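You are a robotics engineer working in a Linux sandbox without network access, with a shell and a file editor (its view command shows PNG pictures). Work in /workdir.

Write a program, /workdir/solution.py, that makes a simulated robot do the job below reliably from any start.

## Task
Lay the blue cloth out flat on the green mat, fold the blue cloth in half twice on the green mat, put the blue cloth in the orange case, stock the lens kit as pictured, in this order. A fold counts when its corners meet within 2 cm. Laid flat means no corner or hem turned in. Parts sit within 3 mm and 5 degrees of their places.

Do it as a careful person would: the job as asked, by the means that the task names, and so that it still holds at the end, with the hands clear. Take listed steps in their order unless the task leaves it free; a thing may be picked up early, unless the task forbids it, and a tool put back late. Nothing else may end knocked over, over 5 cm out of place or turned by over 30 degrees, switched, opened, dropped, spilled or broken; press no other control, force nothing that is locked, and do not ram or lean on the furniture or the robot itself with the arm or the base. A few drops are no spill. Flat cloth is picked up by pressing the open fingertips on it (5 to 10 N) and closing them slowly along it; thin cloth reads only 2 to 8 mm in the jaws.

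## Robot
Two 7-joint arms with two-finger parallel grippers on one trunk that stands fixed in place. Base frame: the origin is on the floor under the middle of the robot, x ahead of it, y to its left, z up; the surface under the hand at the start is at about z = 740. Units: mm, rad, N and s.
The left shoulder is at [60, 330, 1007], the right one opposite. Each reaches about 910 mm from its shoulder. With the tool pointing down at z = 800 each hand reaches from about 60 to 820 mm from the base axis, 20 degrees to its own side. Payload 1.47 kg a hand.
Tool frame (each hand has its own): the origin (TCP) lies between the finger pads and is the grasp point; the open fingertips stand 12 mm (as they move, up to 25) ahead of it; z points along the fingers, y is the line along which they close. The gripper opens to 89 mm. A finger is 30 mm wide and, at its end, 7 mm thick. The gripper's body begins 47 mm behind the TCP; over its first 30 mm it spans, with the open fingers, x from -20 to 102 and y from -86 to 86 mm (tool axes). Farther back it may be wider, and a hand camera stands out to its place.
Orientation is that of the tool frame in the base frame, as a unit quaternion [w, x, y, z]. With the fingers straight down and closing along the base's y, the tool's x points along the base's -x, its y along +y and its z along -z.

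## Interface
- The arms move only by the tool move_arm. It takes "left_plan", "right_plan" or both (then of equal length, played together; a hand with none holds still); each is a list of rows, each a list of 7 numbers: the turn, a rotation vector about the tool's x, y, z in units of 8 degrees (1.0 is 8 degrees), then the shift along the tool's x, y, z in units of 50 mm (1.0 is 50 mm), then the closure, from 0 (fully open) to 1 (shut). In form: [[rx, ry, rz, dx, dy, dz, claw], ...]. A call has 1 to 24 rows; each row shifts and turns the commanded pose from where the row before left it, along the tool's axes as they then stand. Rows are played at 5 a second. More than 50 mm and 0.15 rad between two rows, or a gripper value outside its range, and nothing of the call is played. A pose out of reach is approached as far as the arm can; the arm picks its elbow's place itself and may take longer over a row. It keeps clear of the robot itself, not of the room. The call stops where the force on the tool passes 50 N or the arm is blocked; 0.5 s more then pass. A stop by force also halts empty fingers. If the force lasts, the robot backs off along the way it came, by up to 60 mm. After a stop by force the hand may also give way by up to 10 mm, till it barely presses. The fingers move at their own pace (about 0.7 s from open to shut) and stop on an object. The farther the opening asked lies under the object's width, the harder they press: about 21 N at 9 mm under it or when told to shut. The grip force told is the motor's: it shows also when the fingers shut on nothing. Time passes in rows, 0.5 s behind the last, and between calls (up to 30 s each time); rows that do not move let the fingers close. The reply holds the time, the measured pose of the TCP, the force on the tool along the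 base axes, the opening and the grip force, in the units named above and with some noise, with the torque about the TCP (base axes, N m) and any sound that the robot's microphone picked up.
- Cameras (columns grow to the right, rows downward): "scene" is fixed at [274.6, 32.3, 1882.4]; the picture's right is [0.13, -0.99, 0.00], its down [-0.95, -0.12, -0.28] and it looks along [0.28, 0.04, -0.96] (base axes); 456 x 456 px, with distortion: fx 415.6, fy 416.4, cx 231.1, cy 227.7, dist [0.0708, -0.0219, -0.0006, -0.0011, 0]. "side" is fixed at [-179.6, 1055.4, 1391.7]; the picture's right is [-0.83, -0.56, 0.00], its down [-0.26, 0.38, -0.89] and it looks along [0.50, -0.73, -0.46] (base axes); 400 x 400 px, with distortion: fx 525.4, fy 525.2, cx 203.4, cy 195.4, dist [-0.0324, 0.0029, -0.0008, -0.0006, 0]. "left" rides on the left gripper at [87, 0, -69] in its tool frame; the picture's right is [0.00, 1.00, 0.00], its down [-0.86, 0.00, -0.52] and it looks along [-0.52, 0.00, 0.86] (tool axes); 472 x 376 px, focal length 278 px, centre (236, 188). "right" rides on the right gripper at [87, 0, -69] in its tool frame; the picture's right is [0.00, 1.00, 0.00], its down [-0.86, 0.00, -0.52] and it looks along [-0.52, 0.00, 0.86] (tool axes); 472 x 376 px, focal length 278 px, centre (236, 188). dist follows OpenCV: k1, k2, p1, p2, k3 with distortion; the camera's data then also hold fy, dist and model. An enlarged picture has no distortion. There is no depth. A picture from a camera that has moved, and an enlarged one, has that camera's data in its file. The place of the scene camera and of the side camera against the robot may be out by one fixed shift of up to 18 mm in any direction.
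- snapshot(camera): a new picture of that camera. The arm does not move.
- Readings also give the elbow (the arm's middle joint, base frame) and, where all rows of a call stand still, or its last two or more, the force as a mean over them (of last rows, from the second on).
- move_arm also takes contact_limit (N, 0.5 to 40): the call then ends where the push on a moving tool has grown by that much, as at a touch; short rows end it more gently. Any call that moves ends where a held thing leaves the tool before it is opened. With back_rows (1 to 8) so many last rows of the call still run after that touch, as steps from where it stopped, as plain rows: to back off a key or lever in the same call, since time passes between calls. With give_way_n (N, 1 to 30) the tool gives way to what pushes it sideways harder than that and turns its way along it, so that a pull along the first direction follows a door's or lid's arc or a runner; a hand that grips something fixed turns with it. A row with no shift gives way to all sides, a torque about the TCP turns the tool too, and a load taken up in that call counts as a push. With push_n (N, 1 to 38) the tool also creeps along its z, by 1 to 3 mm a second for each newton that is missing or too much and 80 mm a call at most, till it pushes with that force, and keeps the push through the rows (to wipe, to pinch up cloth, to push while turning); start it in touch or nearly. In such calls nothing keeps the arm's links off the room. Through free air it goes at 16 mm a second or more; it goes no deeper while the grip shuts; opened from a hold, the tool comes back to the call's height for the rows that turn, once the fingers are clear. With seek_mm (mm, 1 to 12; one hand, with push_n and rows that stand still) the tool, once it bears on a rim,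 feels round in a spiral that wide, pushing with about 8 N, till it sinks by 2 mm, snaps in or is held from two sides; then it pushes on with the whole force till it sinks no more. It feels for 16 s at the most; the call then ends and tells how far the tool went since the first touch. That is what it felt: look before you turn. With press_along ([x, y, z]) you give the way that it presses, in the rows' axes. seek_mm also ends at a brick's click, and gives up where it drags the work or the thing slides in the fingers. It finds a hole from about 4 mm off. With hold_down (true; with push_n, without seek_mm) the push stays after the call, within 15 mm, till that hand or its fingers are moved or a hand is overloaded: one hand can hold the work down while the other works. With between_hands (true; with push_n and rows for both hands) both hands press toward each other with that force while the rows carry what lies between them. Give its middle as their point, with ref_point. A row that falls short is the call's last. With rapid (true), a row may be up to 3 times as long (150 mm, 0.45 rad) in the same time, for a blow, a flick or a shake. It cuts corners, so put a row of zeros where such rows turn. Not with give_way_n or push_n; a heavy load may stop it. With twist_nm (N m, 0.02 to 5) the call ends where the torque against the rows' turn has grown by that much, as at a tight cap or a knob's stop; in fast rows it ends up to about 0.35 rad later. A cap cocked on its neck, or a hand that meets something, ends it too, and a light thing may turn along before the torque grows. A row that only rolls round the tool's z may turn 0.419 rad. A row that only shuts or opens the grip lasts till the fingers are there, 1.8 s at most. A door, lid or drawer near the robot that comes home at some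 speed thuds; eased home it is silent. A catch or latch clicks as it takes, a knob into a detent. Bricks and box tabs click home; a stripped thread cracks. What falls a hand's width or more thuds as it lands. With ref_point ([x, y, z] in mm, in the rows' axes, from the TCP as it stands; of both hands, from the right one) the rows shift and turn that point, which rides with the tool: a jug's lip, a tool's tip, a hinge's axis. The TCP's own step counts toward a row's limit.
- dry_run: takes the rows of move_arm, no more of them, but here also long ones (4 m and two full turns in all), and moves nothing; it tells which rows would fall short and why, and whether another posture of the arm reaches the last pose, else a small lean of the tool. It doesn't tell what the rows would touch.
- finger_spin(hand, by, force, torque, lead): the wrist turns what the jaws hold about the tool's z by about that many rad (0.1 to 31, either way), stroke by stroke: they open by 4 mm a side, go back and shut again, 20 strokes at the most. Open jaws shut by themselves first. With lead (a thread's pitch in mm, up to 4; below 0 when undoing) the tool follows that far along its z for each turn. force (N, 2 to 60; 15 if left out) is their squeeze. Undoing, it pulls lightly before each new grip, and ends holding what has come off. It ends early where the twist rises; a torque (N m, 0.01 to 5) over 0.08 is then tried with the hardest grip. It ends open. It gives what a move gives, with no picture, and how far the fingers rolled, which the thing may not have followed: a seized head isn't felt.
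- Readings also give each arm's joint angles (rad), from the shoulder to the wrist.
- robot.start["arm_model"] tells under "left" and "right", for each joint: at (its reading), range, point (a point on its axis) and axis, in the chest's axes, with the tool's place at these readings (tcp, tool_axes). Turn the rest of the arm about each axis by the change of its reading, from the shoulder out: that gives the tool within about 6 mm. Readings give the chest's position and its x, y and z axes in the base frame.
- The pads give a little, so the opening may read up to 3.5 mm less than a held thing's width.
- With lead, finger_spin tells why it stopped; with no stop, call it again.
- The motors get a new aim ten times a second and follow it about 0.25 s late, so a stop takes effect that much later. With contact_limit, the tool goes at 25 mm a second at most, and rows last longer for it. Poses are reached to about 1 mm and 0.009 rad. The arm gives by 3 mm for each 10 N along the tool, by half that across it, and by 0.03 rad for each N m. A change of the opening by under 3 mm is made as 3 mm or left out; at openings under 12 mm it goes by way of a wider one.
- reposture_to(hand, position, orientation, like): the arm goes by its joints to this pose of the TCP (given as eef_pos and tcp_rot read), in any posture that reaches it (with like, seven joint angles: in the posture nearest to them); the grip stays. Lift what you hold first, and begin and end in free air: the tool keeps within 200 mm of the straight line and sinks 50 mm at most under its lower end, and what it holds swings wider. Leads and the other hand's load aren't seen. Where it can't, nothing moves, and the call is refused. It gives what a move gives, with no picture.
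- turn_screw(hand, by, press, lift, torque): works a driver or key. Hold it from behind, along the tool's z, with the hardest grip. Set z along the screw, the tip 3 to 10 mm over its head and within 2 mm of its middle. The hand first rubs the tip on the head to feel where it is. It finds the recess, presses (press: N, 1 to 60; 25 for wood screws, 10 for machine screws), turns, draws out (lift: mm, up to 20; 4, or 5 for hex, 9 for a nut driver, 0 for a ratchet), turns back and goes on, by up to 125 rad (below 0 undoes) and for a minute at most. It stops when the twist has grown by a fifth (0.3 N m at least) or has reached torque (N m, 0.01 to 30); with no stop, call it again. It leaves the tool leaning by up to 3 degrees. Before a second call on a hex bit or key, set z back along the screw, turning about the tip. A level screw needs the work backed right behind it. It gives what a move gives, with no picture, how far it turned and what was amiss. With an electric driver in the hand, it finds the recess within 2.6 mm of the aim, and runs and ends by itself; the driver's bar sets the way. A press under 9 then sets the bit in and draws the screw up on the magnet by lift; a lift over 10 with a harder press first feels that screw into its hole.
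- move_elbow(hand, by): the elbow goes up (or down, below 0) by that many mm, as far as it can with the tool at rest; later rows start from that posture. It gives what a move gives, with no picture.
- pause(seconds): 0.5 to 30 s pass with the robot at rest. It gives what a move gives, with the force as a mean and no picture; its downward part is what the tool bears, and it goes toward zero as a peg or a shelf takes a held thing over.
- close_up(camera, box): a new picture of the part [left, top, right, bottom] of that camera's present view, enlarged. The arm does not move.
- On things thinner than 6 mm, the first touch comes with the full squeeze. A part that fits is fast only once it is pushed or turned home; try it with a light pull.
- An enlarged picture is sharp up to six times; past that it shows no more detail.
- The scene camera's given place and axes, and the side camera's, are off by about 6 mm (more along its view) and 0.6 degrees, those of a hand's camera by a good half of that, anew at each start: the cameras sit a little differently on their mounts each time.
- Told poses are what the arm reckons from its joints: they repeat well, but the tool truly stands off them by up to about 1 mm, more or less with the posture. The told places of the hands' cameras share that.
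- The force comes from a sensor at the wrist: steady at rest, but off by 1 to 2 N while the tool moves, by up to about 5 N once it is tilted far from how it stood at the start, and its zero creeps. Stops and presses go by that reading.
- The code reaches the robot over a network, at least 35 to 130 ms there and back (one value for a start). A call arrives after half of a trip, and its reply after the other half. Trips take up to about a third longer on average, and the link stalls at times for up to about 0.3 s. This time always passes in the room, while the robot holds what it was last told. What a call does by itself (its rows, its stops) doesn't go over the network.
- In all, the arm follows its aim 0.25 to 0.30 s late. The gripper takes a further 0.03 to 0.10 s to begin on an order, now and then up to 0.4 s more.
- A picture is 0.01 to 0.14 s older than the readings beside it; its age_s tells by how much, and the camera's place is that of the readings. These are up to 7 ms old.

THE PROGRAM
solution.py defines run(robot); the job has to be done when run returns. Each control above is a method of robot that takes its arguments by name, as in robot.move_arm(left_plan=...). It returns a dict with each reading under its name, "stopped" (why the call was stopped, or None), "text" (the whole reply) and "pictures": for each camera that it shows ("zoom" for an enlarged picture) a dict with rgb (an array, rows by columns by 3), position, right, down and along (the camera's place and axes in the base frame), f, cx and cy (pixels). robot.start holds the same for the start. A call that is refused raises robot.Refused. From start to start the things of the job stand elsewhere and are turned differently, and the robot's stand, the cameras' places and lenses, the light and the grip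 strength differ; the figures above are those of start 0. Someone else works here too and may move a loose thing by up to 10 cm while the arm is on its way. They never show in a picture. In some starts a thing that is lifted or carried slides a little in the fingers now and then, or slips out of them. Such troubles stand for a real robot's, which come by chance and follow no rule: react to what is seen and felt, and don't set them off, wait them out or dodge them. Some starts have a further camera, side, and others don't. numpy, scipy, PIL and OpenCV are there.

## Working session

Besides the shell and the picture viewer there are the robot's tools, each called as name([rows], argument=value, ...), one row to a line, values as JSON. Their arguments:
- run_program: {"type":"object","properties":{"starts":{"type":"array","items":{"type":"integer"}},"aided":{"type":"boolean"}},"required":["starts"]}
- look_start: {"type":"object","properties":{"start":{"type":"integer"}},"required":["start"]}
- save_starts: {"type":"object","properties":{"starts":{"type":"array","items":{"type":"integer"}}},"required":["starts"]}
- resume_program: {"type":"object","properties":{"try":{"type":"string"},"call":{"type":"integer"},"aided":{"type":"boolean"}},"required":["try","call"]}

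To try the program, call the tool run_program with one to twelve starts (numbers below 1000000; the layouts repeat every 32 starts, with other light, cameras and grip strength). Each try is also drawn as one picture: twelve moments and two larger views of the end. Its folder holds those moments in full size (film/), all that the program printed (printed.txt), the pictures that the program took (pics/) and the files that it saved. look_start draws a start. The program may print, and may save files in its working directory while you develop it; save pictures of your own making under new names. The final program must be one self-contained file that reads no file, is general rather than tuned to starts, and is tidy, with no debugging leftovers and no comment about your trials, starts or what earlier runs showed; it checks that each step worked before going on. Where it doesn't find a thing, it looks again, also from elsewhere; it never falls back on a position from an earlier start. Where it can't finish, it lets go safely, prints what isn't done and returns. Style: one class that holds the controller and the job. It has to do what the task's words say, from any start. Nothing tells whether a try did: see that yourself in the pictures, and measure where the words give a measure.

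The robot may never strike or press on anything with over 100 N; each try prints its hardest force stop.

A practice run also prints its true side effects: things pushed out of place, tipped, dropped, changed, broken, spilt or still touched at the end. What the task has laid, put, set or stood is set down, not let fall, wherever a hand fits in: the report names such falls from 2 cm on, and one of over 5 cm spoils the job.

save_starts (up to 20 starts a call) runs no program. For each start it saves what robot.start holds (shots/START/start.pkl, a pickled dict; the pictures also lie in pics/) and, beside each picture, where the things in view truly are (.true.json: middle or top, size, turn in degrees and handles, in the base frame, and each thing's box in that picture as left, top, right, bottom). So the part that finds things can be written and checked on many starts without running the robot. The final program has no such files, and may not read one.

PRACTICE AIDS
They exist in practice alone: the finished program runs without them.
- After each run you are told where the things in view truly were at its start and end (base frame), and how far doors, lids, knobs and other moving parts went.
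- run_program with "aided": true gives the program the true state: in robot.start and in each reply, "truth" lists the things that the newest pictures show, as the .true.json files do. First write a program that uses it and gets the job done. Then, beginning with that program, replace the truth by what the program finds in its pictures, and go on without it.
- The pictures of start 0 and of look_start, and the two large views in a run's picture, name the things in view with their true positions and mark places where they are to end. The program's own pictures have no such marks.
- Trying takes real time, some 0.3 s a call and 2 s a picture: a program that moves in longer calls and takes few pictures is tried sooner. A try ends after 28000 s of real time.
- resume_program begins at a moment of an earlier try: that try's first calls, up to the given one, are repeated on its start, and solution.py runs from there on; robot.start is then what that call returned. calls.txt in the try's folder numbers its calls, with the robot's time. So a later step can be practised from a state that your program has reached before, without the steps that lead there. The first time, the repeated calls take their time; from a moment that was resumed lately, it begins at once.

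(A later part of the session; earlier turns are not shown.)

```bash
cd /workdir; cat src/e_job.py src/f_look.py
```

```text
# ---------------------------------------------------------------------------------- the job

class Job:
    """Controls the two arms and does the job with them."""

    PARKED = {"left": np.array([400.0, 480.0, 1060.0, 20.0, 0.0, 0.0]), "right": np.array([380.0, -330.0, 1060.0, 20.0, 0.0, 0.0])}
    EASY_POSTURE = [0.0, -0.3, 0.0, 2.0, 0.0, 1.4, 0.0]
    PINCH_SPAN = 50.0
    HEM = 9.0
    TOE_LEAN = 33.0
    TOE_SPAN = 80.0
    SLANT = -14.0
    OVERHANG = 24.0

    def __init__(self, robot):
        self.robot = robot
        self.state = robot.start
        self.opening = {hand: FULL_OPENING for hand in HANDS}
        self.cameras, self.parts = {}, {}
        self.front = self.right_edge = self.left_edge = self.obstacles = None
        self.case = self.work = self.brink = self.cloth_place = self.spine_side = None
        self.shaking, self.hem_span, self.goes = True, 270, 45
        self.free_side = NEAR
        self.chance = np.random.default_rng(0)

    # ------------------------------------------------------------------------------ moving

    def act(self, control, **arguments):
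        reply = getattr(self.robot, control)(**arguments)
        if "left_eef_pos" in reply:
            self.state = reply
        return reply

    def tell(self, text):
        print(text)

    def note(self, *things):
        pass

    def axes(self, hand):
        return Rotation.from_quat(np.roll(self.state[hand + "_tcp_rot"], -1)).as_matrix()

    def pose(self, hand):
        position, (yaw, tilt, roll) = self.state[hand + "_eef_pos"], tool_angles(self.axes(hand))
        return np.array([*position, nearest(yaw, azimuth(hand, position)), tilt, roll])

    def width(self, hand):
        return self.state[hand + "_width"]

    def row(self, hand, turn=(0, 0, 0), shift=(0, 0, 0)):
        closure = np.clip(1 - self.opening[hand] / FULL_OPENING, 0, 1)
        return [*map(float, np.divide(turn, np.radians(8))), *map(float, np.divide(shift, 50)), float(closure)]

    def play(self, rows, **options):
        """Play the hands' rows together; tell why they were stopped, if they were."""
        for first in range(0, len(next(iter(rows.values()))), 24):
            plans = {hand + "_plan": rows[hand][first:first + 24] for hand in rows}
            stopped = self.act("move_arm", **plans, **options)["stopped"]
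            if stopped:
                return stopped
        return None

    def travel(self, ways, step, **options):
        """Take the hands along straight lines through their lists of poses."""
        here = {hand: self.pose(hand) for hand in ways}
        last = {hand: (here[hand][:3], self.axes(hand)) for hand in ways}
        rows = {hand: [] for hand in ways}
        for goals in zip(*ways.values()):
            legs = {hand: goal - here[hand] for hand, goal in zip(ways, goals)}
            count = int(max(max(np.linalg.norm(leg[:3]) / step, np.linalg.norm(leg[3:]) / 7.5) for leg in legs.values())) + 1
            for hand, leg in legs.items():
                for pose in here[hand] + np.outer(np.arange(1, count + 1) / count, leg):
                    (position, axes), new_axes = last[hand], tool_axes(*pose[3:])
                    turn = Rotation.from_matrix(axes.T @ new_axes).as_rotvec()
                    rows[hand].append(self.row(hand, turn, axes.T @ (pose[:3] - position)))
                    last[hand] = pose[:3], new_axes
                here[hand] = here[hand] + leg
        return self.play(rows, **options)

    def move(self, step=45.0, within=15.0, **ways):
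        """Move through free air, and make sure that the hands arrive."""
        ways = {hand: np.atleast_2d(way) for hand, way in ways.items()}
        stopped = self.travel(ways, step)
        if stopped:
            raise Trouble(stopped)
        for hand, way in ways.items():
            if np.linalg.norm(self.pose(hand)[:3] - way[-1, :3]) > within:
                raise Trouble(f"the {hand} hand did not get to {way[-1, :3].round()}")

    def feel(self, hand, pose, force, step=10.0):
        """Move toward a pose until something pushes back; tell whether something did."""
        return self.travel({hand: [pose]}, step, contact_limit=force) is not None

    def raised(self, hand, height):
        """The hand's pose with its fingertips at least that high above the table."""
        return self.above(hand, self.pose(hand), height)

    @staticmethod
    def above(hand, pose, height):
        """A pose raised to at least that height, and leant outward if the reach asks for it."""
        pose = lifted(pose, max(TABLE + height - tip_of(pose)[2], 0))
        tip, outward = tip_of(pose), heading(azimuth(hand, pose) - pose[3])
        for _ in range(12):
            if reach_margin(hand, pose) > 6:
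                break
            pose = tip_pose(tip, tip[2] - TABLE, pose[3], *(pose[4:] + 2 * outward))
        return pose

    def way_to(self, hand, pose, height=130.0):
        """Up, across and down to a pose."""
        return [self.raised(hand, height), self.above(hand, pose, height), pose]

    def set_jaws(self, **openings):
        self.opening.update(openings)
        self.play({hand: [self.row(hand)] for hand in openings})

    def park(self, *hands):
        for hand in hands:
            try:
                if dist(self.pose(hand), self.PARKED[hand]) > 20:
                    self.move(**{hand: self.way_to(hand, self.PARKED[hand])})
            except Trouble:
                self.take_easy_posture(hand)

    def take_easy_posture(self, hand):
        """Park an arm in a posture that leaves every joint room to move."""
        pose = self.PARKED[hand]
        orientation = np.roll(Rotation.from_matrix(tool_axes(*pose[3:])).as_quat(), 1)
        self.act("reposture_to", hand=hand, position=pose[:3].tolist(), orientation=orientation.tolist(),
                 like=self.EASY_POSTURE)

    @staticmethod
    def lean_for(hand, yaw, *points, height=0.0):
        """The least tilt with which the hand reaches all these points, and the reach left over."""
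        margins = {tilt: min(reach_margin(hand, tip_pose(point, height, yaw, tilt)) for point in points)
                   for tilt in (0, 10, 15, 20, 25, 30, 35, 40, -10, -15, -20)}
        tilt = next((tilt for tilt in margins if margins[tilt] >= 25), max(margins, key=margins.get))
        return tilt, margins[tilt]

    def reaching(self, hand, point, height, yaw):
        """The pose for the fingertips above a point, leaning as much as the reach asks for."""
        return tip_pose(point, height, yaw, self.lean_for(hand, yaw, point, height=height)[0])

    # ------------------------------------------------------------------------------ looking

    def calibrate(self, hand):
        """Find how a hand's camera sits and how it sees colours."""
        for x, y in ((560, 200), (520, 80), (600, 280), (500, 260)):
            self.move(**{hand: self.way_to(hand, tip_pose((x, SIDE[hand] * y), 230, 0, 45))})
            picture = self.shoot(hand)
            self.cameras[hand] = find_mount(picture), find_green(picture)
            if all(found is not None for found in self.cameras[hand]):
                return self.park(hand)
        raise Trouble(f"the {hand} camera does not show the fingers and the mat")

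    def shoot(self, hand, box=None):
        """A picture from a hand's camera, or a part of it enlarged, once the arm has come to rest."""
        self.act("pause", seconds=0.5)
        if box is None:
            return self.act("snapshot", camera=hand)["pictures"][hand]
        return self.act("close_up", camera=hand, box=[int(v) for v in box])["pictures"]["zoom"]

    def picture(self, hand, box=None):
        return View(self.shoot(hand, box), *self.cameras[hand])

    def zoom(self, hand, point, height):
        """An enlarged picture of a point that high above the table."""
        lens = self.robot.start["pictures"][hand]
        half, size = np.array([75, 60]), np.array(lens["rgb"].shape[1::-1])
        ray = (([*point, TABLE + height] - self.pose(hand)[:3]) @ self.axes(hand) - CAMERA_IN_TOOL) @ CAMERA_AXES
        middle = np.clip(size / 2 + lens["f"] * ray[:2] / ray[2], half, size - half)
        return self.picture(hand, [*(middle - half), *(middle + half)])

    def look_down(self, hand, point, height, yaw):
        """A picture of the table round a point, from above it or from as near as the arm gets."""
        self.opening[hand] = FULL_OPENING
        back = unit(SHOULDER[hand][:2] - point)
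        for retreat in range(0, 400, 20):
            pose = camera_pose(point + retreat * back, height, yaw, 19 + np.degrees(np.arctan2(retreat, height)))
            if reach_margin(hand, pose) > 25:
                break
        self.move(within=80, **{hand: self.way_to(hand, pose)})
        return self.picture(hand, [84, 0, 388, 242])

    def look_from(self, hand, eye, height, point):
        """A picture of a point of the table, with the hand's camera that high above `eye`."""
        self.opening[hand] = FULL_OPENING
        tilt = 22 + np.degrees(np.arctan2(dist(eye, point), height))
        self.move(**{hand: self.way_to(hand, camera_pose(eye, height, bearing(point - eye), tilt))})
        return self.picture(hand)

    def overview(self, hand, y):
        """A picture of the table's whole depth round that y."""
        self.opening[hand] = FULL_OPENING
        self.move(within=80, **{hand: self.way_to(hand, camera_pose((440, y), 560, 0, 33))})
        return self.picture(hand)

    def search(self, name, find, sure, views=()):
        """Look over the table from one place after another till `find` is sure of a thing."""
        area = (self.front + 200, (self.right_edge + self.left_edge) / 2), (260, (self.left_edge - self.right_edge) / 2 + 80)
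        finds, places = [find(view, *area) for view in views], [-230, 20, -520, -110, -370]
        while not finds or max(score for _, score in finds) < sure:
            if not places:
                raise Trouble(f"the {name} is not to be seen")
            finds.append(find(self.overview("right", places.pop(0)), *area))
        return max(finds, key=lambda found: found[1])[0]

    def search_case(self, views=()):
        self.case = self.search("case", find_case, 1.5, views)

    def search_part(self, part, views=()):
        self.parts[part] = self.search(part.name, lambda view, *area: find_part(view, part, *area), 0.98, views)

    def survey(self):
        """Find the mat, what stands on it, and the cloth."""
        views = [self.overview("left", 330)]
        self.park("left")
        views += [self.overview("right", y) for y in (-60, -400)]
        plans = [view.plan((560, 0), (320, 760), step=2) for view in views]
        plan, green = plans[0], np.any([plan.match(GREEN) > 0.5 for plan in plans], 0)
        mat = next(iter(plan.patches(green, 100000)), None)
        if mat is None:
            raise Trouble("the mat is not to be seen")
        rows, columns = mat[mat.any(1)], mat[:, mat.any(0)]
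        self.front, self.right_edge = plan.world([np.median(rows.argmax(1)), np.percentile(columns.argmax(0), 25)])
        self.left_edge = plan.world([0, len(mat) - 1 - np.percentile(columns[::-1].argmax(0), 25)])[1]
        blue = np.any([plan.match(BLUE) > 0.5 for plan in plans], 0)
        taken = cv2.morphologyEx((plan.inside(self.mat(0)) & ~green & ~blue).astype(np.uint8), cv2.MORPH_OPEN, np.ones((31, 31)))
        self.search_case(views)
        self.obstacles = np.vstack([plan.points(cv2.morphologyEx(taken, cv2.MORPH_GRADIENT, np.ones((2, 2))))[::4],
                                    border(self.case.corners(*CASE_HALF), 20)])
        for part in PARTS:
            self.search_part(part, views)
        return self.see_cloth(views[0], (600, 270), (320, 420))

    def mat(self, margin):
        """The corners of the mat's near part, moved inward by a margin."""
        x, y = (self.front + margin, self.front + 600), (self.right_edge + margin, self.left_edge - margin)
        return np.array([(x[0], y[0]), (x[1], y[0]), (x[1], y[1]), (x[0], y[1])])

    def see_cloth(self, view, middle, half):
        plan = view.plan(middle, half)
        plan.seen[:max(int(plan.pixels([0, self.right_edge + 10])[1]), 0)] = False
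        return Cloth(plan)

    # ------------------------------------------------------------------------------ planning

    def choose_work_place(self):
        """Where on the mat the flat cloth is to lie: clear of other things, and in reach of both hands."""
        options = []
        for angle in range(-40, 1, 5):
            half = CLOTH_SIDE / 2 * np.abs(heading(angle)).sum()
            for x in self.front + half + np.array([25, 50, 75]):
                for y in np.arange(self.left_edge - half - 40, -50, -15):
                    frame = Frame(np.array([x, y]), angle)
                    room = frame.outside(self.obstacles, CLOTH_SIDE / 2, CLOTH_SIDE / 2).min() - 45
                    if room < -30:
                        break
                    lean, reach = self.lean_for("right", angle + 90, frame.at(135, -132), frame.at(-120, -132))
                    reach = min(reach, self.lean_for("left", angle + 90, frame.at(135, 132))[1], 25)
                    score = (reach - 0.1 * lean - 0.15 * abs(angle) + min(room, 0.05 * room, 3) + 0.05 * (x - half)
                             - 0.05 * abs(y - 160) - 0.15 * max(y + 290 - self.left_edge, 0))
                    options.append((score, frame))
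        if not options:
            raise Trouble("there is no room for the cloth on the mat")
        return max(options, key=lambda option: option[0])[1]

    def strip_place(self, brink):
        """The middle of the hems of the once folded cloth, which lies so that one corner overhangs the brink."""
        return Frame(brink.at(-CLOTH_SIDE / 2 * heading(self.SLANT)[1] - self.OVERHANG, 0), self.SLANT)

    def choose_brink(self):
        """The place on the table's front edge at which the cloth is folded."""
        def merit(brink):
            strip, y = self.strip_place(brink), brink.centre[1]
            room = Frame(strip.at(CLOTH_SIDE / 4, 0), strip.angle).outside(self.obstacles, CLOTH_SIDE / 4, CLOTH_SIDE / 2).min()
            return min(room, 30) - 0.1 * abs(y - 85) - 0.2 * max(self.packing_way().at(-200, 0)[1] - y, 0)

        return max((Frame(np.array([self.front - 10, y]), 0) for y in np.arange(self.left_edge - 170, 20, -10)), key=merit)

    def packing_way(self):
        """The middle of the case's compartment, facing the wall from which the cloth is laid into it."""
        return Frame(self.case.at(COMPARTMENT, 0), nearest(self.case.angle, -90, 90))

    def out_of_the_way(self, points, cloth):
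        """How far points lie outside the room that the cloth and the hands on it will take."""
        packing = self.packing_way()
        return np.min([Frame(self.work.at(-170, 165), self.work.angle).outside(points, 400, 400),
                       Frame(self.brink.at(70, 175), 0).outside(points, 200, 380), gaps(points, cloth.outline) - 130,
                       Frame(packing.at(-250, 0), packing.angle).outside(points, 200, 125)], 0)
```

```bash
cd /workdir; cat src/i_fold.py
```

```text
    # ------------------------------------------------------------------------------ folding

    def toe_pose(self, ahead, side, height):
        """The pose at the brink for the open right hand, leaning toward the table, with its lower fingertip at that place."""
        forward, up = self.TOE_SPAN / 2 * heading(self.TOE_LEAN)
        return rolled_pose(self.brink.at(ahead + forward, side), height + up, 0, self.TOE_LEAN, -90)

    def feel_brink(self):
        """Find the table's front edge with a fingertip."""
        side = 15 - CLOTH_SIDE / 2
        self.opening["right"] = self.TOE_SPAN
        self.park("left")
        self.move(step=30, right=self.way_to("right", self.toe_pose(-35, side, -26)))
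        goal = self.toe_pose(20, side, -26)
        if not self.feel("right", goal, 2.5, step=4):
            raise Trouble("the fingertip did not meet the table's edge")
        self.brink = Frame(self.brink.at(18 + self.pose("right")[0] - goal[0], 0), 0)
        self.move(step=30, right=[self.toe_pose(-25, side, height) for height in (-26, 130)])

    def clamp_overhang(self, side):
        """Slip the right hand's lower finger under the cloth that overhangs the brink, and shut the upper one on it."""
        self.opening["right"] = self.TOE_SPAN
        self.move(right=self.way_to("right", self.toe_pose(-35, side, 10)))
        self.move(step=10, right=[self.toe_pose(ahead, side, -30) for ahead in (-35, -2)])
        self.move(step=5, right=[self.toe_pose(-2, side, -5), self.toe_pose(1, side, 3)])
        rows = []
        for opening in np.linspace(self.TOE_SPAN, 0, 11)[1:]:
            self.opening["right"] = opening
            rows.append(self.row("right", shift=(0, self.TOE_SPAN / 20, 0)))
        self.play({"right": rows + [self.row("right")] * 3})
        self.check_hold("right")

    def scoop(self, hand, edge, inward, depth, tilt=0):
        """Take an edge of the cloth: one finger presses that far inside it, and the other sweeps the edge up to it."""
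        span = depth + 10
        yaw = nearest(bearing(inward) + 90, 0, 180)
        pose = tip_pose(edge + (depth - span / 2) * inward, 0, yaw, tilt, 4 * np.sign(heading(yaw + 90) @ inward))
        self.pinch(span, 25, span / 2 * inward, **{hand: pose})

    def fold_once(self, cloth):
        """Lift the flat cloth by its middle line, and lay it down with one end of its hems over the table's edge."""
        square, sides, poses = cloth.frame(self.work.angle), {hand: 128 * left for hand, left in SIDE.items()}, {}
        self.opening.update({hand: FULL_OPENING for hand in HANDS})
        self.move(**{hand: self.way_to(hand, self.reaching(hand, square.at(0, side), 150, square.angle + 90))
                     for hand, side in sides.items()})
        for hand, side in sides.items():
            below = self.cloth_below(hand)
            far, near = (below.edge(square, 0, sign, side - 8 * SIDE[hand]) for sign in (FAR, NEAR))
            hem = below.edge(square, 1, SIDE[hand], 0)
            if abs(far - near - CLOTH_SIDE) > 14 or abs(far + near) > 30 or abs(hem - side) > 40:
                raise Trouble("the cloth does not lie where it did")
            poses[hand] = self.reaching(hand, square.at((far + near) / 2, hem - 22 * SIDE[hand]), 0, square.angle + 90)
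        self.pinch(**poses)
        sides = {hand: left * dist(*map(tip_of, poses.values())) / 2 for hand, left in SIDE.items()}
        self.move(step=20, **{hand: self.raised(hand, 150) for hand in HANDS})
        self.carry(self.brink, sides, [(-25, 160, 0), (-25, 75, 0)], 25)
        self.carry(self.strip_place(self.brink), sides, [(60, 70, 20), (102, 52, 30), (134, 18, 32)], 15)
        self.cloth_place = self.brink.at(80, 0)
        self.slip_off(*HANDS)

    def measure_strip(self, cloth):
        """The middle of the once folded cloth's crease, and how far its ends lie from there."""
        rough = cloth.frame(self.SLANT)
        self.move(left=self.way_to("left", tip_pose(rough.at(50, 0), 150, rough.angle)))
        below = self.cloth_below("left")
        crease = [rough.at(below.edge(rough, 0, FAR, side), side) for side in (-90, 90)]
        strip = Frame(np.mean(crease, 0), bearing(crease[1] - crease[0]) - 90)
        right, left = (below.edge(strip, 1, sign, -100) for sign in (-1, 1))
        if abs(left - right - CLOTH_SIDE) > 14 or dist(strip.at(-CLOTH_SIDE / 4, 0), rough.centre) > 25:
            raise Trouble("the cloth does not lie where it did")
        strip = Frame(strip.at(0, (left + right) / 2), strip.angle)
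        return strip, (right - left) / 2, below.edge(strip, 1, -1, -25)

    def fold_again(self, cloth):
        """Take the folded cloth's right end by both its corners, and turn it over onto the left end."""
        strip, hem_end, crease_end = self.measure_strip(cloth)
        overhang, side = self.brink.local(strip.at(-CLOTH_SIDE / 2, hem_end))
        self.note(strip, hem_end, crease_end, overhang)
        if not -42 < overhang < -13:
            raise Trouble("the corner does not lie just over the table's edge")
        self.move(left=self.way_to("left", self.reaching("left", strip.at(30, -60), 190, strip.angle)))
        self.clamp_overhang(side + 9)
        tilt = self.lean_for("left", strip.angle, strip.at(-20, crease_end), strip.at(-20, -crease_end))[0]
        self.scoop("left", strip.at(-20, crease_end), strip.left, 30, tilt)
        corner, crease = strip.local(self.brink.at(1, side + 9)), np.array([-20, crease_end + 30])
        facing = next((facing for facing in (strip.angle, 0, 10) if reach_margin(
            "right", rolled_pose(strip.at(*corner * [1, -1]), 14, facing, self.TOE_LEAN, 90)) > 20), 20)
        # The share of the way, the height, the right wrist's roll and the left hand's lean.
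        stations = [(0.02, 25, -75, 0), (0.16, 65, -40, 0), (0.32, 90, -15, 5), (0.5, 100, 0, 10),
                    (0.68, 85, 20, 20), (0.85, 55, 55, 28), (0.96, 28, 80, 30), (1.005, 14, 90, 30)]
        self.move(step=15,
                  right=[rolled_pose(strip.at(*corner * [1, 1 - 2 * share]), height, share * facing, self.TOE_LEAN, turn)
                         for share, height, turn, _ in stations],
                  left=[tip_pose(strip.at(*crease * [1, 1 - 2 * share]), height, strip.angle, tilt, -lean)
                        for share, height, _, lean in stations])
        self.check_hold(*HANDS)
        self.cloth_place, self.spine_side = strip.at(-CLOTH_SIDE / 4, CLOTH_SIDE / 4), strip.angle - 90
        self.slip_off(*HANDS)

    def slide(self, cloth, frame, stations):
        """Take the twice folded cloth by the back of its last fold and slide it through stations (ahead, side, height) of a place.

        It is never hung up, since its loose layers would swing apart.
        """
        piece = cloth.frame(self.spine_side)
        spots = [(frame, *station) for station in stations] + [(piece, 50, 0, 0)]

        def reach(hand, tilt):
            return min(reach_margin(hand, tip_pose(place.at(ahead, side), height, place.angle + 90, tilt)) for place, ahead, side, height in spots)

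        tilt, hand, other = min(((tilt, *hands) for tilt in range(14, 41, 2) for hands in (HANDS, HANDS[::-1])),
                                key=lambda option: option[0] - 3 * min(reach(option[1], option[0]), 20))
        self.park(other)
        self.move(**{hand: self.way_to(hand, tip_pose(piece.at(30, 0), 130, piece.angle + 90, tilt))})
        below = self.cloth_below(hand)
        if dist(below.frame(piece.angle).centre, piece.centre) > 15:
            raise Trouble("the cloth does not lie where it did")
        spine = piece.at(below.edge(piece, 0, FAR, 0), np.mean([below.edge(piece, 1, sign, 30) for sign in (1, -1)]))
        self.scoop(hand, spine, -piece.ahead, 34, tilt)
        self.move(step=15, **{hand: [tip_pose(frame.at(ahead, side), height, frame.angle + 90, tilt) for ahead, side, height in stations]})
        self.check_hold(hand)
        self.cloth_place, self.spine_side = frame.at(stations[-1][0] - 50, 0), frame.angle
        self.slip_off(hand)

    def put_in_case(self, cloth):
        """Slide the folded cloth up to the case, over its rim and down into its compartment."""
        way = self.packing_way()
        wall = way.local(self.case.corners(*CASE_HALF))[:, 0].min()
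        side = max(range(0, -61, -15), key=lambda side: min(Frame(way.at(wall - 130, side), way.angle).outside(self.obstacles, 75, 75).min(), 25))
        self.slide(cloth, way, [(wall - 89, side, 12), (wall - 29, side / 2, 42), (-59, 0, 42), (11, 0, 25), (55, 0, 14)])

    def lies_on_mat(self, cloth):
        x, y = cloth.outline.T
        return x.min() > self.front + 3 and y.max() < self.left_edge - 3 and self.case.outside(cloth.outline, *CASE_HALF).min() > 0

    def lies_in_case(self, cloth):
        return self.packing_way().outside(cloth.outline, 99, 99).max() < 0

    def pack_cloth(self):
        """Look at the cloth and take it one step further, till it lies folded in the case."""
        folds, setbacks = 0, 0
        for _ in range(self.goes):
            cloth = self.look_at_cloth()
            if folds and not cloth.is_folded(folds):
                folds = folds - 1 if cloth.is_folded(folds - 1) else 0
            if folds == 2 and self.lies_in_case(cloth):
                return
            if setbacks > 1 or folds == 2 and self.case.outside(cloth.outline, *CASE_HALF).min() < 0:
                folds = 0
            try:
                if folds == 2 and self.lies_on_mat(cloth):
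                    self.put_in_case(cloth)
                elif folds == 2:
                    self.slide(cloth, Frame(cloth.centre, self.spine_side), [(50, 35, 12)])
                elif folds == 1:
                    folds = 2
                    self.fold_again(cloth)
                elif cloth.is_folded(0) and self.lies_on_mat(cloth) and setbacks < 2:
                    folds = 1
                    self.fold_once(cloth)
                else:
                    self.open_cloth(cloth, afresh=setbacks > 1)
                setbacks = 0
            except Trouble as trouble:
                self.tell(f"Handling the cloth: {trouble}.")
                setbacks += 1
            self.put_cloth_down()
        raise Trouble("the cloth did not get folded and into the case")
```

```bash
cd /workdir; cat src/b_cloth.py src/h_cloth.py
```

```text
# ---------------------------------------------------------------------------------- the cloth

@dataclass
class Corner:
    """A sharp turn of the cloth's outline, with the two straight runs that leave it."""
    point: np.ndarray
    edges: np.ndarray
    lengths: np.ndarray
    angle: float
    blunt: float
    clean: float

    @property
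    def inward(self):
        return unit(self.edges.sum(0))

    @property
    def doubt(self):
        """Near zero for a true corner that lies flat and free."""
        return (max(abs(self.angle - 92) - 4, 0) / 12 + max(self.blunt - 2.5, 0) / 2
                + max(55 - self.lengths.min(), 0) / 25 + max(65 - self.clean, 0) / 25)


class Cloth:
    """The blue cloth as it shows on a map of the table."""

    def __init__(self, plan):
        self.plan = plan
        r, g, b = np.moveaxis(cv2.GaussianBlur(plan.rgb.astype(np.float32), (0, 0), 0.8 / plan.step) + 2, -1, 0)
        blueness = (b - g) / (b + g)
        blue = (blueness > 0.07) & ((b - r) / (b + r) > 0.15) & plan.seen
        count, labels, stats, _ = cv2.connectedComponentsWithStats(blue.astype(np.uint8))
        if count < 2 or stats[1:, 4].max() * plan.step ** 2 < 1500:
            raise Trouble("the cloth is not in view")
        body = (labels == 1 + np.argmax(stats[1:, 4])).astype(np.uint8)
        contour = max(cv2.findContours(body, cv2.RETR_EXTERNAL, cv2.CHAIN_APPROX_NONE)[0], key=len)
        self.mask = cv2.drawContours(np.zeros_like(body), [contour], -1, 1, -1)
        self.area = float(self.mask.sum()) * plan.step ** 2
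        self.centre = plan.world(np.argwhere(self.mask).mean(0)[::-1])
        self.cut_off = bool((cv2.dilate(self.mask, np.ones((5, 5), np.uint8), borderValue=0).astype(bool)
                             & ~np.pad(plan.seen[1:-1, 1:-1], 1)).any())
        self.outline = self._resample(plan.world(contour[:, 0]))
        self.creases = self._creases(np.log(b), np.log(r))
        self.corners = sorted(self._corners(), key=lambda corner: corner.doubt)

    @staticmethod
    def _resample(points):
        """The outline anticlockwise, one point to the millimetre."""
        points = gaussian_filter1d(points, 1.0, axis=0, mode="wrap")
        if cv2.contourArea(points.astype(np.float32), True) < 0:
            points = points[::-1]
        closed = np.vstack([points, points[:1]])
        run = np.r_[0, np.cumsum(np.linalg.norm(np.diff(closed, axis=0), axis=1))]
        return np.column_stack([np.interp(np.arange(run[-1]), run, closed[:, i]) for i in (0, 1)])

    def _creases(self, *channels):
        """Where shading or a hem shows that the cloth is not one smooth layer."""
        step = self.plan.step
        inner = (cv2.distanceTransform(self.mask, cv2.DIST_L2, 3) * step > 3.5).astype(np.float32)

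        def blur(layer, sigma):
            weight = cv2.GaussianBlur(inner, (0, 0), sigma / step)
            return cv2.GaussianBlur(layer * inner, (0, 0), sigma / step) / np.maximum(weight, 1e-3)

        blue, red = channels
        shade = np.abs(blur(blue, 1.8) - blur(blue, 9.0)) / 0.055
        sheen = np.abs(blur(red - blue, 1.8) - blur(red - blue, 9.0)) / 0.09
        return (np.maximum(shade, sheen) > 1) & (inner > 0)

    def _straight_run(self, index, way):
        """The line along which the outline leaves a point, and how far it keeps to it."""
        points = self.outline[(index + way * np.arange(330)) % len(self.outline)]
        length = 22
        while True:
            part = points[4:length]
            middle = part.mean(0)
            along = np.linalg.svd(part - middle, full_matrices=False)[2][0]
            along *= np.sign(along @ (part[-1] - part[0]))
            ahead = points[length:length + 6]
            if len(ahead) < 6 or np.abs((ahead - middle) @ perp(along)).max() > 2.0 + length / 100:
                return middle, along, length
            length += 4

    def _corners(self):
        line, span = self.outline, 12
        back, ahead = np.roll(line, span, 0) - line, np.roll(line, -span, 0) - line
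        turn = np.degrees(np.arctan2(ahead[:, 0] * back[:, 1] - ahead[:, 1] * back[:, 0], (back * ahead).sum(1))) % 360
        sharpest = np.min([np.roll(turn, k) for k in range(-span, span + 1)], 0)
        creases = self.plan.world(np.argwhere(self.creases)[:, ::-1])
        for index in np.flatnonzero((turn == sharpest) & (turn < 135)):
            (p, a, length_a), (q, b, length_b) = self._straight_run(index, 1), self._straight_run(index, -1)
            angle = np.degrees(np.arccos(np.clip(a @ b, -1, 1)))
            if not 30 < angle < 150:
                continue
            point = p + a * np.linalg.solve(np.column_stack([a, -b]), q - p)[0]
            radii = np.sort(np.linalg.norm(creases - point, axis=1))
            enough = int(25 / self.plan.step ** 2)
            clean = radii[enough] if len(radii) > enough else CLOTH_SIDE
            blunt = np.linalg.norm(line - point, axis=1).min()
            if blunt > 8:
                point = line[index]
            yield Corner(point, np.array([a, b]), np.array([length_a, length_b], float), angle, blunt, clean)

    def along_outline(self, point, length=0):
        """The outline's point at that distance round from `point`, and the inward normal there."""
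        line = self.outline
        index = np.argmin(np.linalg.norm(line - point, axis=1)) + int(length)
        return line[index % len(line)], perp(unit(line[(index + 12) % len(line)] - line[(index - 12) % len(line)]))

    def hem_length(self, point, way):
        """How far the outline runs on from a point without a marked bend."""
        index = np.argmin(np.linalg.norm(self.outline - point, axis=1))
        points = self.outline[(index + way * np.arange(330)) % len(self.outline)]
        for length in range(40, 310, 5):
            chord = unit(points[length] - points[5])
            if (np.abs((points[5:length] - points[5]) @ perp(chord)).max() > 10
                    or unit(points[length + 12] - points[length - 4]) @ chord < 0.88):
                break
        return length

    def creased(self, point, radius):
        """The share of the cloth round a point that is creased."""
        near = cv2.circle(np.zeros_like(self.mask), self.plan.pixels(point).astype(int).tolist(), int(radius / self.plan.step), 1, -1)
        return (self.creases & (near > 0)).sum() / max((self.mask & near).sum(), 1)

    def box(self):
        """The corners, anticlockwise, of the smallest rectangle round the cloth."""
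        corners = cv2.boxPoints(cv2.minAreaRect(self.outline.astype(np.float32))).astype(float)
        return corners if cv2.contourArea(corners.astype(np.float32), True) > 0 else corners[::-1]

    def frame(self, angle):
        """The middle of the cloth's box, facing along the side that is nearest to that angle."""
        box = self.box()
        return Frame(box.mean(0), nearest(bearing(box[1] - box[0]), angle, 90))

    def farthest(self, direction):
        return self.outline[np.argmax(self.outline @ direction)]

    def edge(self, frame, axis, sign, across):
        """Where the outline crosses an axis of a frame on one side, that far off the axis."""
        local = frame.local(self.outline)
        reach = sign * local[np.abs(local[:, 1 - axis] - across) < 14, axis]
        if len(reach) < 10:
            raise Trouble("the cloth does not lie where it did")
        return sign * float(np.median(reach[reach > reach.max() - 10]))

    def is_spread(self):
        return self.area > 0.73 * CLOTH_SIDE ** 2

    def is_folded(self, folds):
        """Whether the cloth fills the rectangle, and no more, that it has when flat or folded that often."""
        box = self.box()
        sides = np.sort([dist(box[0], box[1]), dist(box[1], box[2])])
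        least, most = (((290, 290), (320, 320)), ((138, 285), (165, 315)), ((135, 135), (175, 175)))[folds]
        return (not self.cut_off and (least < sides).all() and (sides < most).all()
                and gaps(border(box, 30), self.outline).max() < (13, 20, 25)[folds])

    # ------------------------------------------------------------------------------ holding cloth

    def look_at_cloth(self):
        """The whole cloth as seen from above. It is sought first where it was left."""
        places = [self.cloth_place, self.work.centre, self.case.centre, self.work.at(0, 250), self.case.centre - [200, 0]]
        for _ in range(7):
            place = places.pop(0)
            hand, other = HANDS if place[1] > max(self.case.centre[1] + 110, -150) else HANDS[::-1]
            self.park(other)
            try:
                cloth = self.see_cloth(self.look_down(hand, place, 580, self.work.angle), place, 330)
            except Trouble:
                places.append(place)
                continue
            self.cloth_place = cloth.box().mean(0)
            if not cloth.cut_off or dist(place, self.cloth_place) < 20:
                return cloth
            places.insert(0, self.cloth_place)
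        raise Trouble("the cloth is not to be seen")

    def cloth_below(self, hand):
        """The cloth as a hovering hand sees it round its fingertips."""
        return self.see_cloth(self.picture(hand), tip_of(self.pose(hand)), 220)

    def holds_cloth(self, hand):
        return 0.7 < self.width(hand) < 30 and self.opening[hand] == 0

    def check_hold(self, *hands):
        for hand in hands:
            if not self.holds_cloth(hand):
                raise Trouble(f"the {hand} hand does not hold the cloth")

    def touch_down(self, clear, poses):
        """Bring the fingertips down at these poses till they touch, from that height on gently."""
        self.move(**{hand: self.way_to(hand, lifted(pose, clear)) for hand, pose in poses.items()})
        for hand, pose in poses.items():
            if not self.feel(hand, lifted(pose, -14), 2.5):
                raise Trouble("the fingers did not meet the table")

    def pinch(self, span=PINCH_SPAN, clear=20.0, drift=(0, 0), **poses):
        """Press the open fingertips on the cloth at these poses and gather it between them, drifting meanwhile."""
        self.opening.update({hand: span for hand in poses})
        self.touch_down(clear, poses)
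        rows = {hand: [self.row(hand)] * 2 for hand in poses}
        for opening in np.linspace(span, 0, 10)[1:]:
            for hand in poses:
                self.opening[hand] = opening
                rows[hand].append(self.row(hand, shift=[*drift, 0] @ self.axes(hand) / 9))
        self.play({hand: rows[hand] + [self.row(hand)] * 2 for hand in poses}, push_n=7)
        for _ in range(2):
            if max(map(self.width, poses)) > 14:
                self.play({hand: [self.row(hand)] * 3 for hand in poses}, push_n=7)
        self.move(step=15, **{hand: self.raised(hand, 25) for hand in poses})
        self.check_hold(*poses)

    def can_pinch(self, point):
        """Whether the fingers have level ground round a point: on the mat, or on the floor of the case."""
        compartment = Frame(self.case.at(COMPARTMENT, 0), self.case.angle)
        return point[0] > self.front + 28 and (self.case.outside(point, *CASE_HALF) > 38 or compartment.outside(point, 58, 58) < 0)

    def edge_pose(self, hand, point, along, inward):
        """The pose for a pinch that makes a tuck along the hem, just beyond a point of it."""
        point = point + 18 * along + (self.HEM + self.PINCH_SPAN / 2) * inward
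        yaw = nearest(bearing(along), self.work.angle + 90, 180)
        tilt, margin = self.lean_for(hand, yaw, point)
        if margin < 8 or not self.can_pinch(point):
            raise Trouble(f"the hem is out of the {hand} hand's reach")
        return tip_pose(point, 0, yaw, tilt)

    @staticmethod
    def tilt_through(hand, frame, side, stations, tilt):
        """The least tilt, from this one on, with which a hand reaches stations (ahead, height, roll) of a place."""
        while tilt < 40 and min(reach_margin(hand, tip_pose(frame.at(ahead, side), height, frame.angle + 90, tilt, roll))
                                for ahead, height, roll in stations) < 20:
            tilt += 2
        return tilt

    def carry(self, frame, sides, stations, step):
        """Take the hands abreast through stations (ahead, height, roll) of a place."""
        tilts = {hand: self.tilt_through(hand, frame, side, stations, self.pose(hand)[4]) for hand, side in sides.items()}
        self.move(step=step, **{hand: [tip_pose(frame.at(ahead, side), height, frame.angle + 90, tilts[hand], roll)
                                       for ahead, height, roll in stations] for hand, side in sides.items()})
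        self.check_hold(*sides)

    def hang(self, span, right, stations):
        """Lift the cloth by both hands and draw it taut between them; tell where they then are."""
        self.carry(self.work, {"right": right, "left": right + span - 30}, stations, 30)
        pose = self.pose("left")
        pose[:2] += (30 + max(CLOTH_SIDE - span, 35)) * self.work.left
        self.feel("left", pose, 2.5)
        self.check_hold(*HANDS)
        return {"right": right, "left": self.work.local(tip_of(self.pose("left")))[1] - 5}

    def shake(self):
        """Flap the hanging cloth, so that what clings to it falls free."""
        swings = [35, 35, -35, -35, 35, 35, -35, -35, 0, 0, 0]
        self.play({hand: [self.row(hand, shift=[*swing * self.work.ahead, 0] @ self.axes(hand)) for swing in swings] for hand in HANDS})
        self.check_hold(*HANDS)

    def lay_away(self, span, right=-132.0):
        """Hang the cloth and lay it down away from the robot, so that its free edge lies near."""
        sides = self.hang(span, right, [(-90, 300, 0), (-245, 300, 0)])
        if self.shaking:
            self.shake()
        self.carry(self.work, sides, [(-245, 280, 0), (-100, 210, 0), (125, 10, 0)], 25)
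        self.put_cloth_down()
        self.free_side = NEAR

    def lay_toward(self, span):
        """Hang the cloth and lay it down toward the robot, so that its free edge lies far."""
        sides = self.hang(span, -132.0, [(-40, 280, -15), (130, 280, -35)])
        self.carry(self.work, sides, [(130, 255, -35), (40, 215, -35), (-110, 70, -20), (-165, 35, 0)], 20)
        self.opening.update({hand: FULL_OPENING for hand in HANDS})
        self.move(step=10, **{hand: self.pose(hand) - [*(30 * self.work.ahead), 0, 0, 0, 0] for hand in HANDS})
        self.put_cloth_down()
        self.free_side = FAR

    def drag(self, cloth, side):
        """Slide the spread cloth by the fingertips at two corners; this pulls out ridges behind them."""
        work, yaw = self.work, self.work.angle + 90
        length = np.clip(CLOTH_SIDE / 2 - np.max(work.local(cloth.outline)[:, 0] * side), 65, 140)
        poses, shifts = {}, {}
        for hand, left in SIDE.items():
            outward = side * work.ahead + left * work.left
            point = cloth.farthest(outward) - 27 * outward
            if side == NEAR:
                length = min(length, point[0] - self.front - 12)
            shifts[hand] = side * work.ahead + 0.04 * left * work.left
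            poses[hand] = tip_pose(point, 0, yaw, self.lean_for(hand, yaw, point, point + length * shifts[hand])[0])
        if length < 25:
            return
        self.opening.update(left=0, right=0)
        self.touch_down(20, poses)
        steps = int(length / 9) + 1
        self.play({hand: [self.row(hand)] * 2 + [self.row(hand, shift=[*shifts[hand] * length / steps, 0] @ self.axes(hand))] * steps
                   for hand in HANDS}, push_n=3)
        self.move(**{hand: self.raised(hand, 130) for hand in HANDS})

    def slip_off(self, *hands):
        """Open the leaning fingers a little and draw them back off the cloth."""
        self.set_jaws(**{hand: 24 for hand in hands})
        self.move(step=15, **{hand: self.pose(hand) - [*45 * self.axes(hand)[:, 2], 0, 0, 0] for hand in hands})

    def put_cloth_down(self):
        """Lay whatever the hands hold of the cloth on the mat, let go, and lift the hands clear."""
        work, holding = self.work, [hand for hand in HANDS if self.holds_cloth(hand)]
        if any(tip_of(self.pose(hand))[2] > TABLE + 45 for hand in holding):
            hand, other = HANDS if "left" in holding else HANDS[::-1]
            self.set_jaws(**{other: FULL_OPENING})
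            self.park(other)
            stations = [(-130, 400), (-110, 280), (70, 20)]
            self.move(step=30, **{hand: [self.raised(hand, 350)] + [self.reaching(hand, work.at(ahead, 0), height, work.angle + 45)
                                                                    for ahead, height in stations]})
            self.cloth_place, holding = work.centre, [hand]
        if holding:
            self.set_jaws(**{hand: self.PINCH_SPAN + 15 for hand in holding})
        low = [hand for hand in HANDS if tip_of(self.pose(hand))[2] < TABLE + 120]
        if low:
            self.move(**{hand: self.raised(hand, 130) for hand in low})
        self.opening.update({hand: FULL_OPENING for hand in HANDS})

    # ------------------------------------------------------------------------------ laying flat

    def take_anywhere(self, hand, cloth):
        """Pinch the cloth, at its likeliest corner if the hand can get at that."""
        grips = [(corner.doubt, corner.point + 30 * corner.inward, corner.inward) for corner in cloth.corners]
        grips += [(20 + depth / 10, point + depth * inward, inward)
                  for depth in (30, 60) for point, inward in map(cloth.along_outline, cloth.outline[::45])]
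        choices = []
        for doubt, point, inward in grips:
            yaw = nearest(bearing(inward) + 90, azimuth(hand, point), 180)
            tilt, margin = self.lean_for(hand, yaw, point)
            if margin > 10 and self.can_pinch(point):
                choices.append((doubt + self.chance.uniform(0, 1), tip_pose(point, 0, yaw, tilt)))
        if not choices:
            raise Trouble("the cloth is out of reach")
        self.pinch(clear=60, **{hand: min(choices, key=lambda choice: choice[0])[1]})
        self.move(step=35, **{hand: self.raised(hand, 110)})

    def draw_out(self, cloth):
        """Hang the cloth from the left hand by a corner, and lay it out in a line, lowest corner first."""
        work = self.work
        self.park("right")
        self.take_anywhere("left", cloth)
        end = min(225, self.left_edge - 55 - work.centre[1])
        stations = [(end - 265, 300), (end - 395, 430), (end - 375, 375), (end - 245, 300), (end, 30)]
        way = [self.reaching("left", work.at(-20, side), height, work.angle) for side, height in stations]
        self.move(step=35, left=way[:2])
        self.check_hold("left")
        self.move(step=25, left=way[2:])
        self.check_hold("left")

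    def take_side_edge(self):
        """Pinch the drawn-out cloth with the right hand half-way along an edge of its trailing corner.

        Stretched between that point and the opposite corner, the cloth lets two neighbouring
        corners hang free. Returns the distance between the hands, or None if no edge lies free.
        """
        work, held = self.work, tip_of(self.pose("left"))[:2]
        cloth = self.see_cloth(self.look_from("right", work.at(-60, -150), 330, work.at(-20, -50)), work.at(-20, -20), 250)
        tips = [corner for corner in cloth.corners if dist(corner.point, held) > 270 and corner.doubt < 5]
        if tips:
            tip = max(tips, key=lambda corner: dist(corner.point, held) - 15 * corner.doubt)
            across, spots = perp(unit(held - tip.point)), []
            for way in (1, -1):
                run = cloth.hem_length(tip.point, way)
                point, inward = cloth.along_outline(tip.point, way * np.clip(run - 15, 100, 150))
                point = point + 26 * inward
                spots.append((min(run, 170) + abs((point - tip.point) @ across) - 400 * cloth.creased(point, 35), point))
            point = max(spots, key=lambda spot: spot[0])[1]
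        else:
            point, inward = cloth.along_outline(max(cloth.outline, key=lambda point: dist(point, held)))
            point = point + 28 * inward
        if dist(point, held) < 170 or unit(held - point) @ work.left < 0.7 or not self.can_pinch(point):
            return None
        yaw = nearest(bearing(held - point), work.angle + 90)
        self.pinch(clear=40, right=tip_pose(point, 0, yaw, max(self.lean_for("right", yaw, point)[0], 15)))
        return dist(point, held)

    def free_hem(self, cloth):
        """The poses for both hands on the best free stretch of hem; None if there is none."""
        good = [corner for corner in cloth.corners if corner.doubt < 3.2]
        options = []
        for corner in good:
            for way, along, inward in ((1, *corner.edges), (-1, *corner.edges[::-1])):
                first, run = (corner.point, along, inward), cloth.hem_length(corner.point, way)
                if run > 190 and corner.doubt < 2.4:
                    point, normal = cloth.along_outline(corner.point, way * min(run - 5, self.hem_span))
                    options.append((2 * corner.doubt + 4 + (300 - run) / 40, way, first, (point, way * perp(normal), normal)))
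                for other in good:
                    back, across = other.edges[::-way]
                    span = dist(corner.point, other.point)
                    if 190 < span < CLOTH_SIDE + 15:
                        facing = min(along @ (other.point - corner.point), back @ (corner.point - other.point)) / span
                        if facing > 0.75:
                            options.append((corner.doubt + other.doubt + 8 * (1 - facing), way, first, (other.point, back, across)))
        for _, way, *ends in sorted(options, key=lambda option: option[0]):
            right, left = ends[::way * NEAR]
            if unit(left[0] - right[0]) @ self.work.left < 0.45:
                continue
            try:
                poses = {"right": self.edge_pose("right", *right), "left": self.edge_pose("left", *left)}
            except Trouble:
                continue
            if dist(right[0], left[0]) < 250 and poses["right"][4] < 20:
                poses["right"] = tip_pose(tip_of(poses["right"]), 0, poses["right"][3], 20)
            return poses
        return None

    def lay_anew(self, cloth):
        """Take the spread cloth by the corners of its free edge, lay it down from the other side and pull it smooth."""
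        side, square = self.free_side, cloth.frame(self.work.angle)
        corners = {hand: cloth.farthest(side * square.ahead + left * square.left) for hand, left in SIDE.items()}
        poses = {hand: self.edge_pose(hand, corners[hand], -left * square.left, -side * square.ahead) for hand, left in SIDE.items()}
        self.pinch(**poses)
        (self.lay_toward if side == NEAR else self.lay_away)(dist(*map(tip_of, poses.values())))
        cloth = self.look_at_cloth()
        if cloth.is_spread():
            self.drag(cloth, self.free_side)

    def open_cloth(self, cloth, afresh):
        """One go at opening the cloth further; `afresh` rules out the grips that only improve on how it lies."""
        self.cloth_place = self.work.centre
        if self.case.outside(cloth.centre, *CASE_HALF) < 20:
            self.park("left")
            return self.take_anywhere("right", cloth)
        if cloth.is_spread() and not afresh:
            if cloth.outline[:, 0].min() < self.front + 5:
                return self.drag(cloth, FAR)
            return self.lay_anew(cloth)
        poses = None if afresh else self.free_hem(cloth)
        if poses:
            self.pinch(**poses)
            return self.lay_away(dist(*map(tip_of, poses.values())))
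        self.draw_out(cloth)
        span = self.take_side_edge()
        if span:
            self.lay_away(span, right=-90)
```

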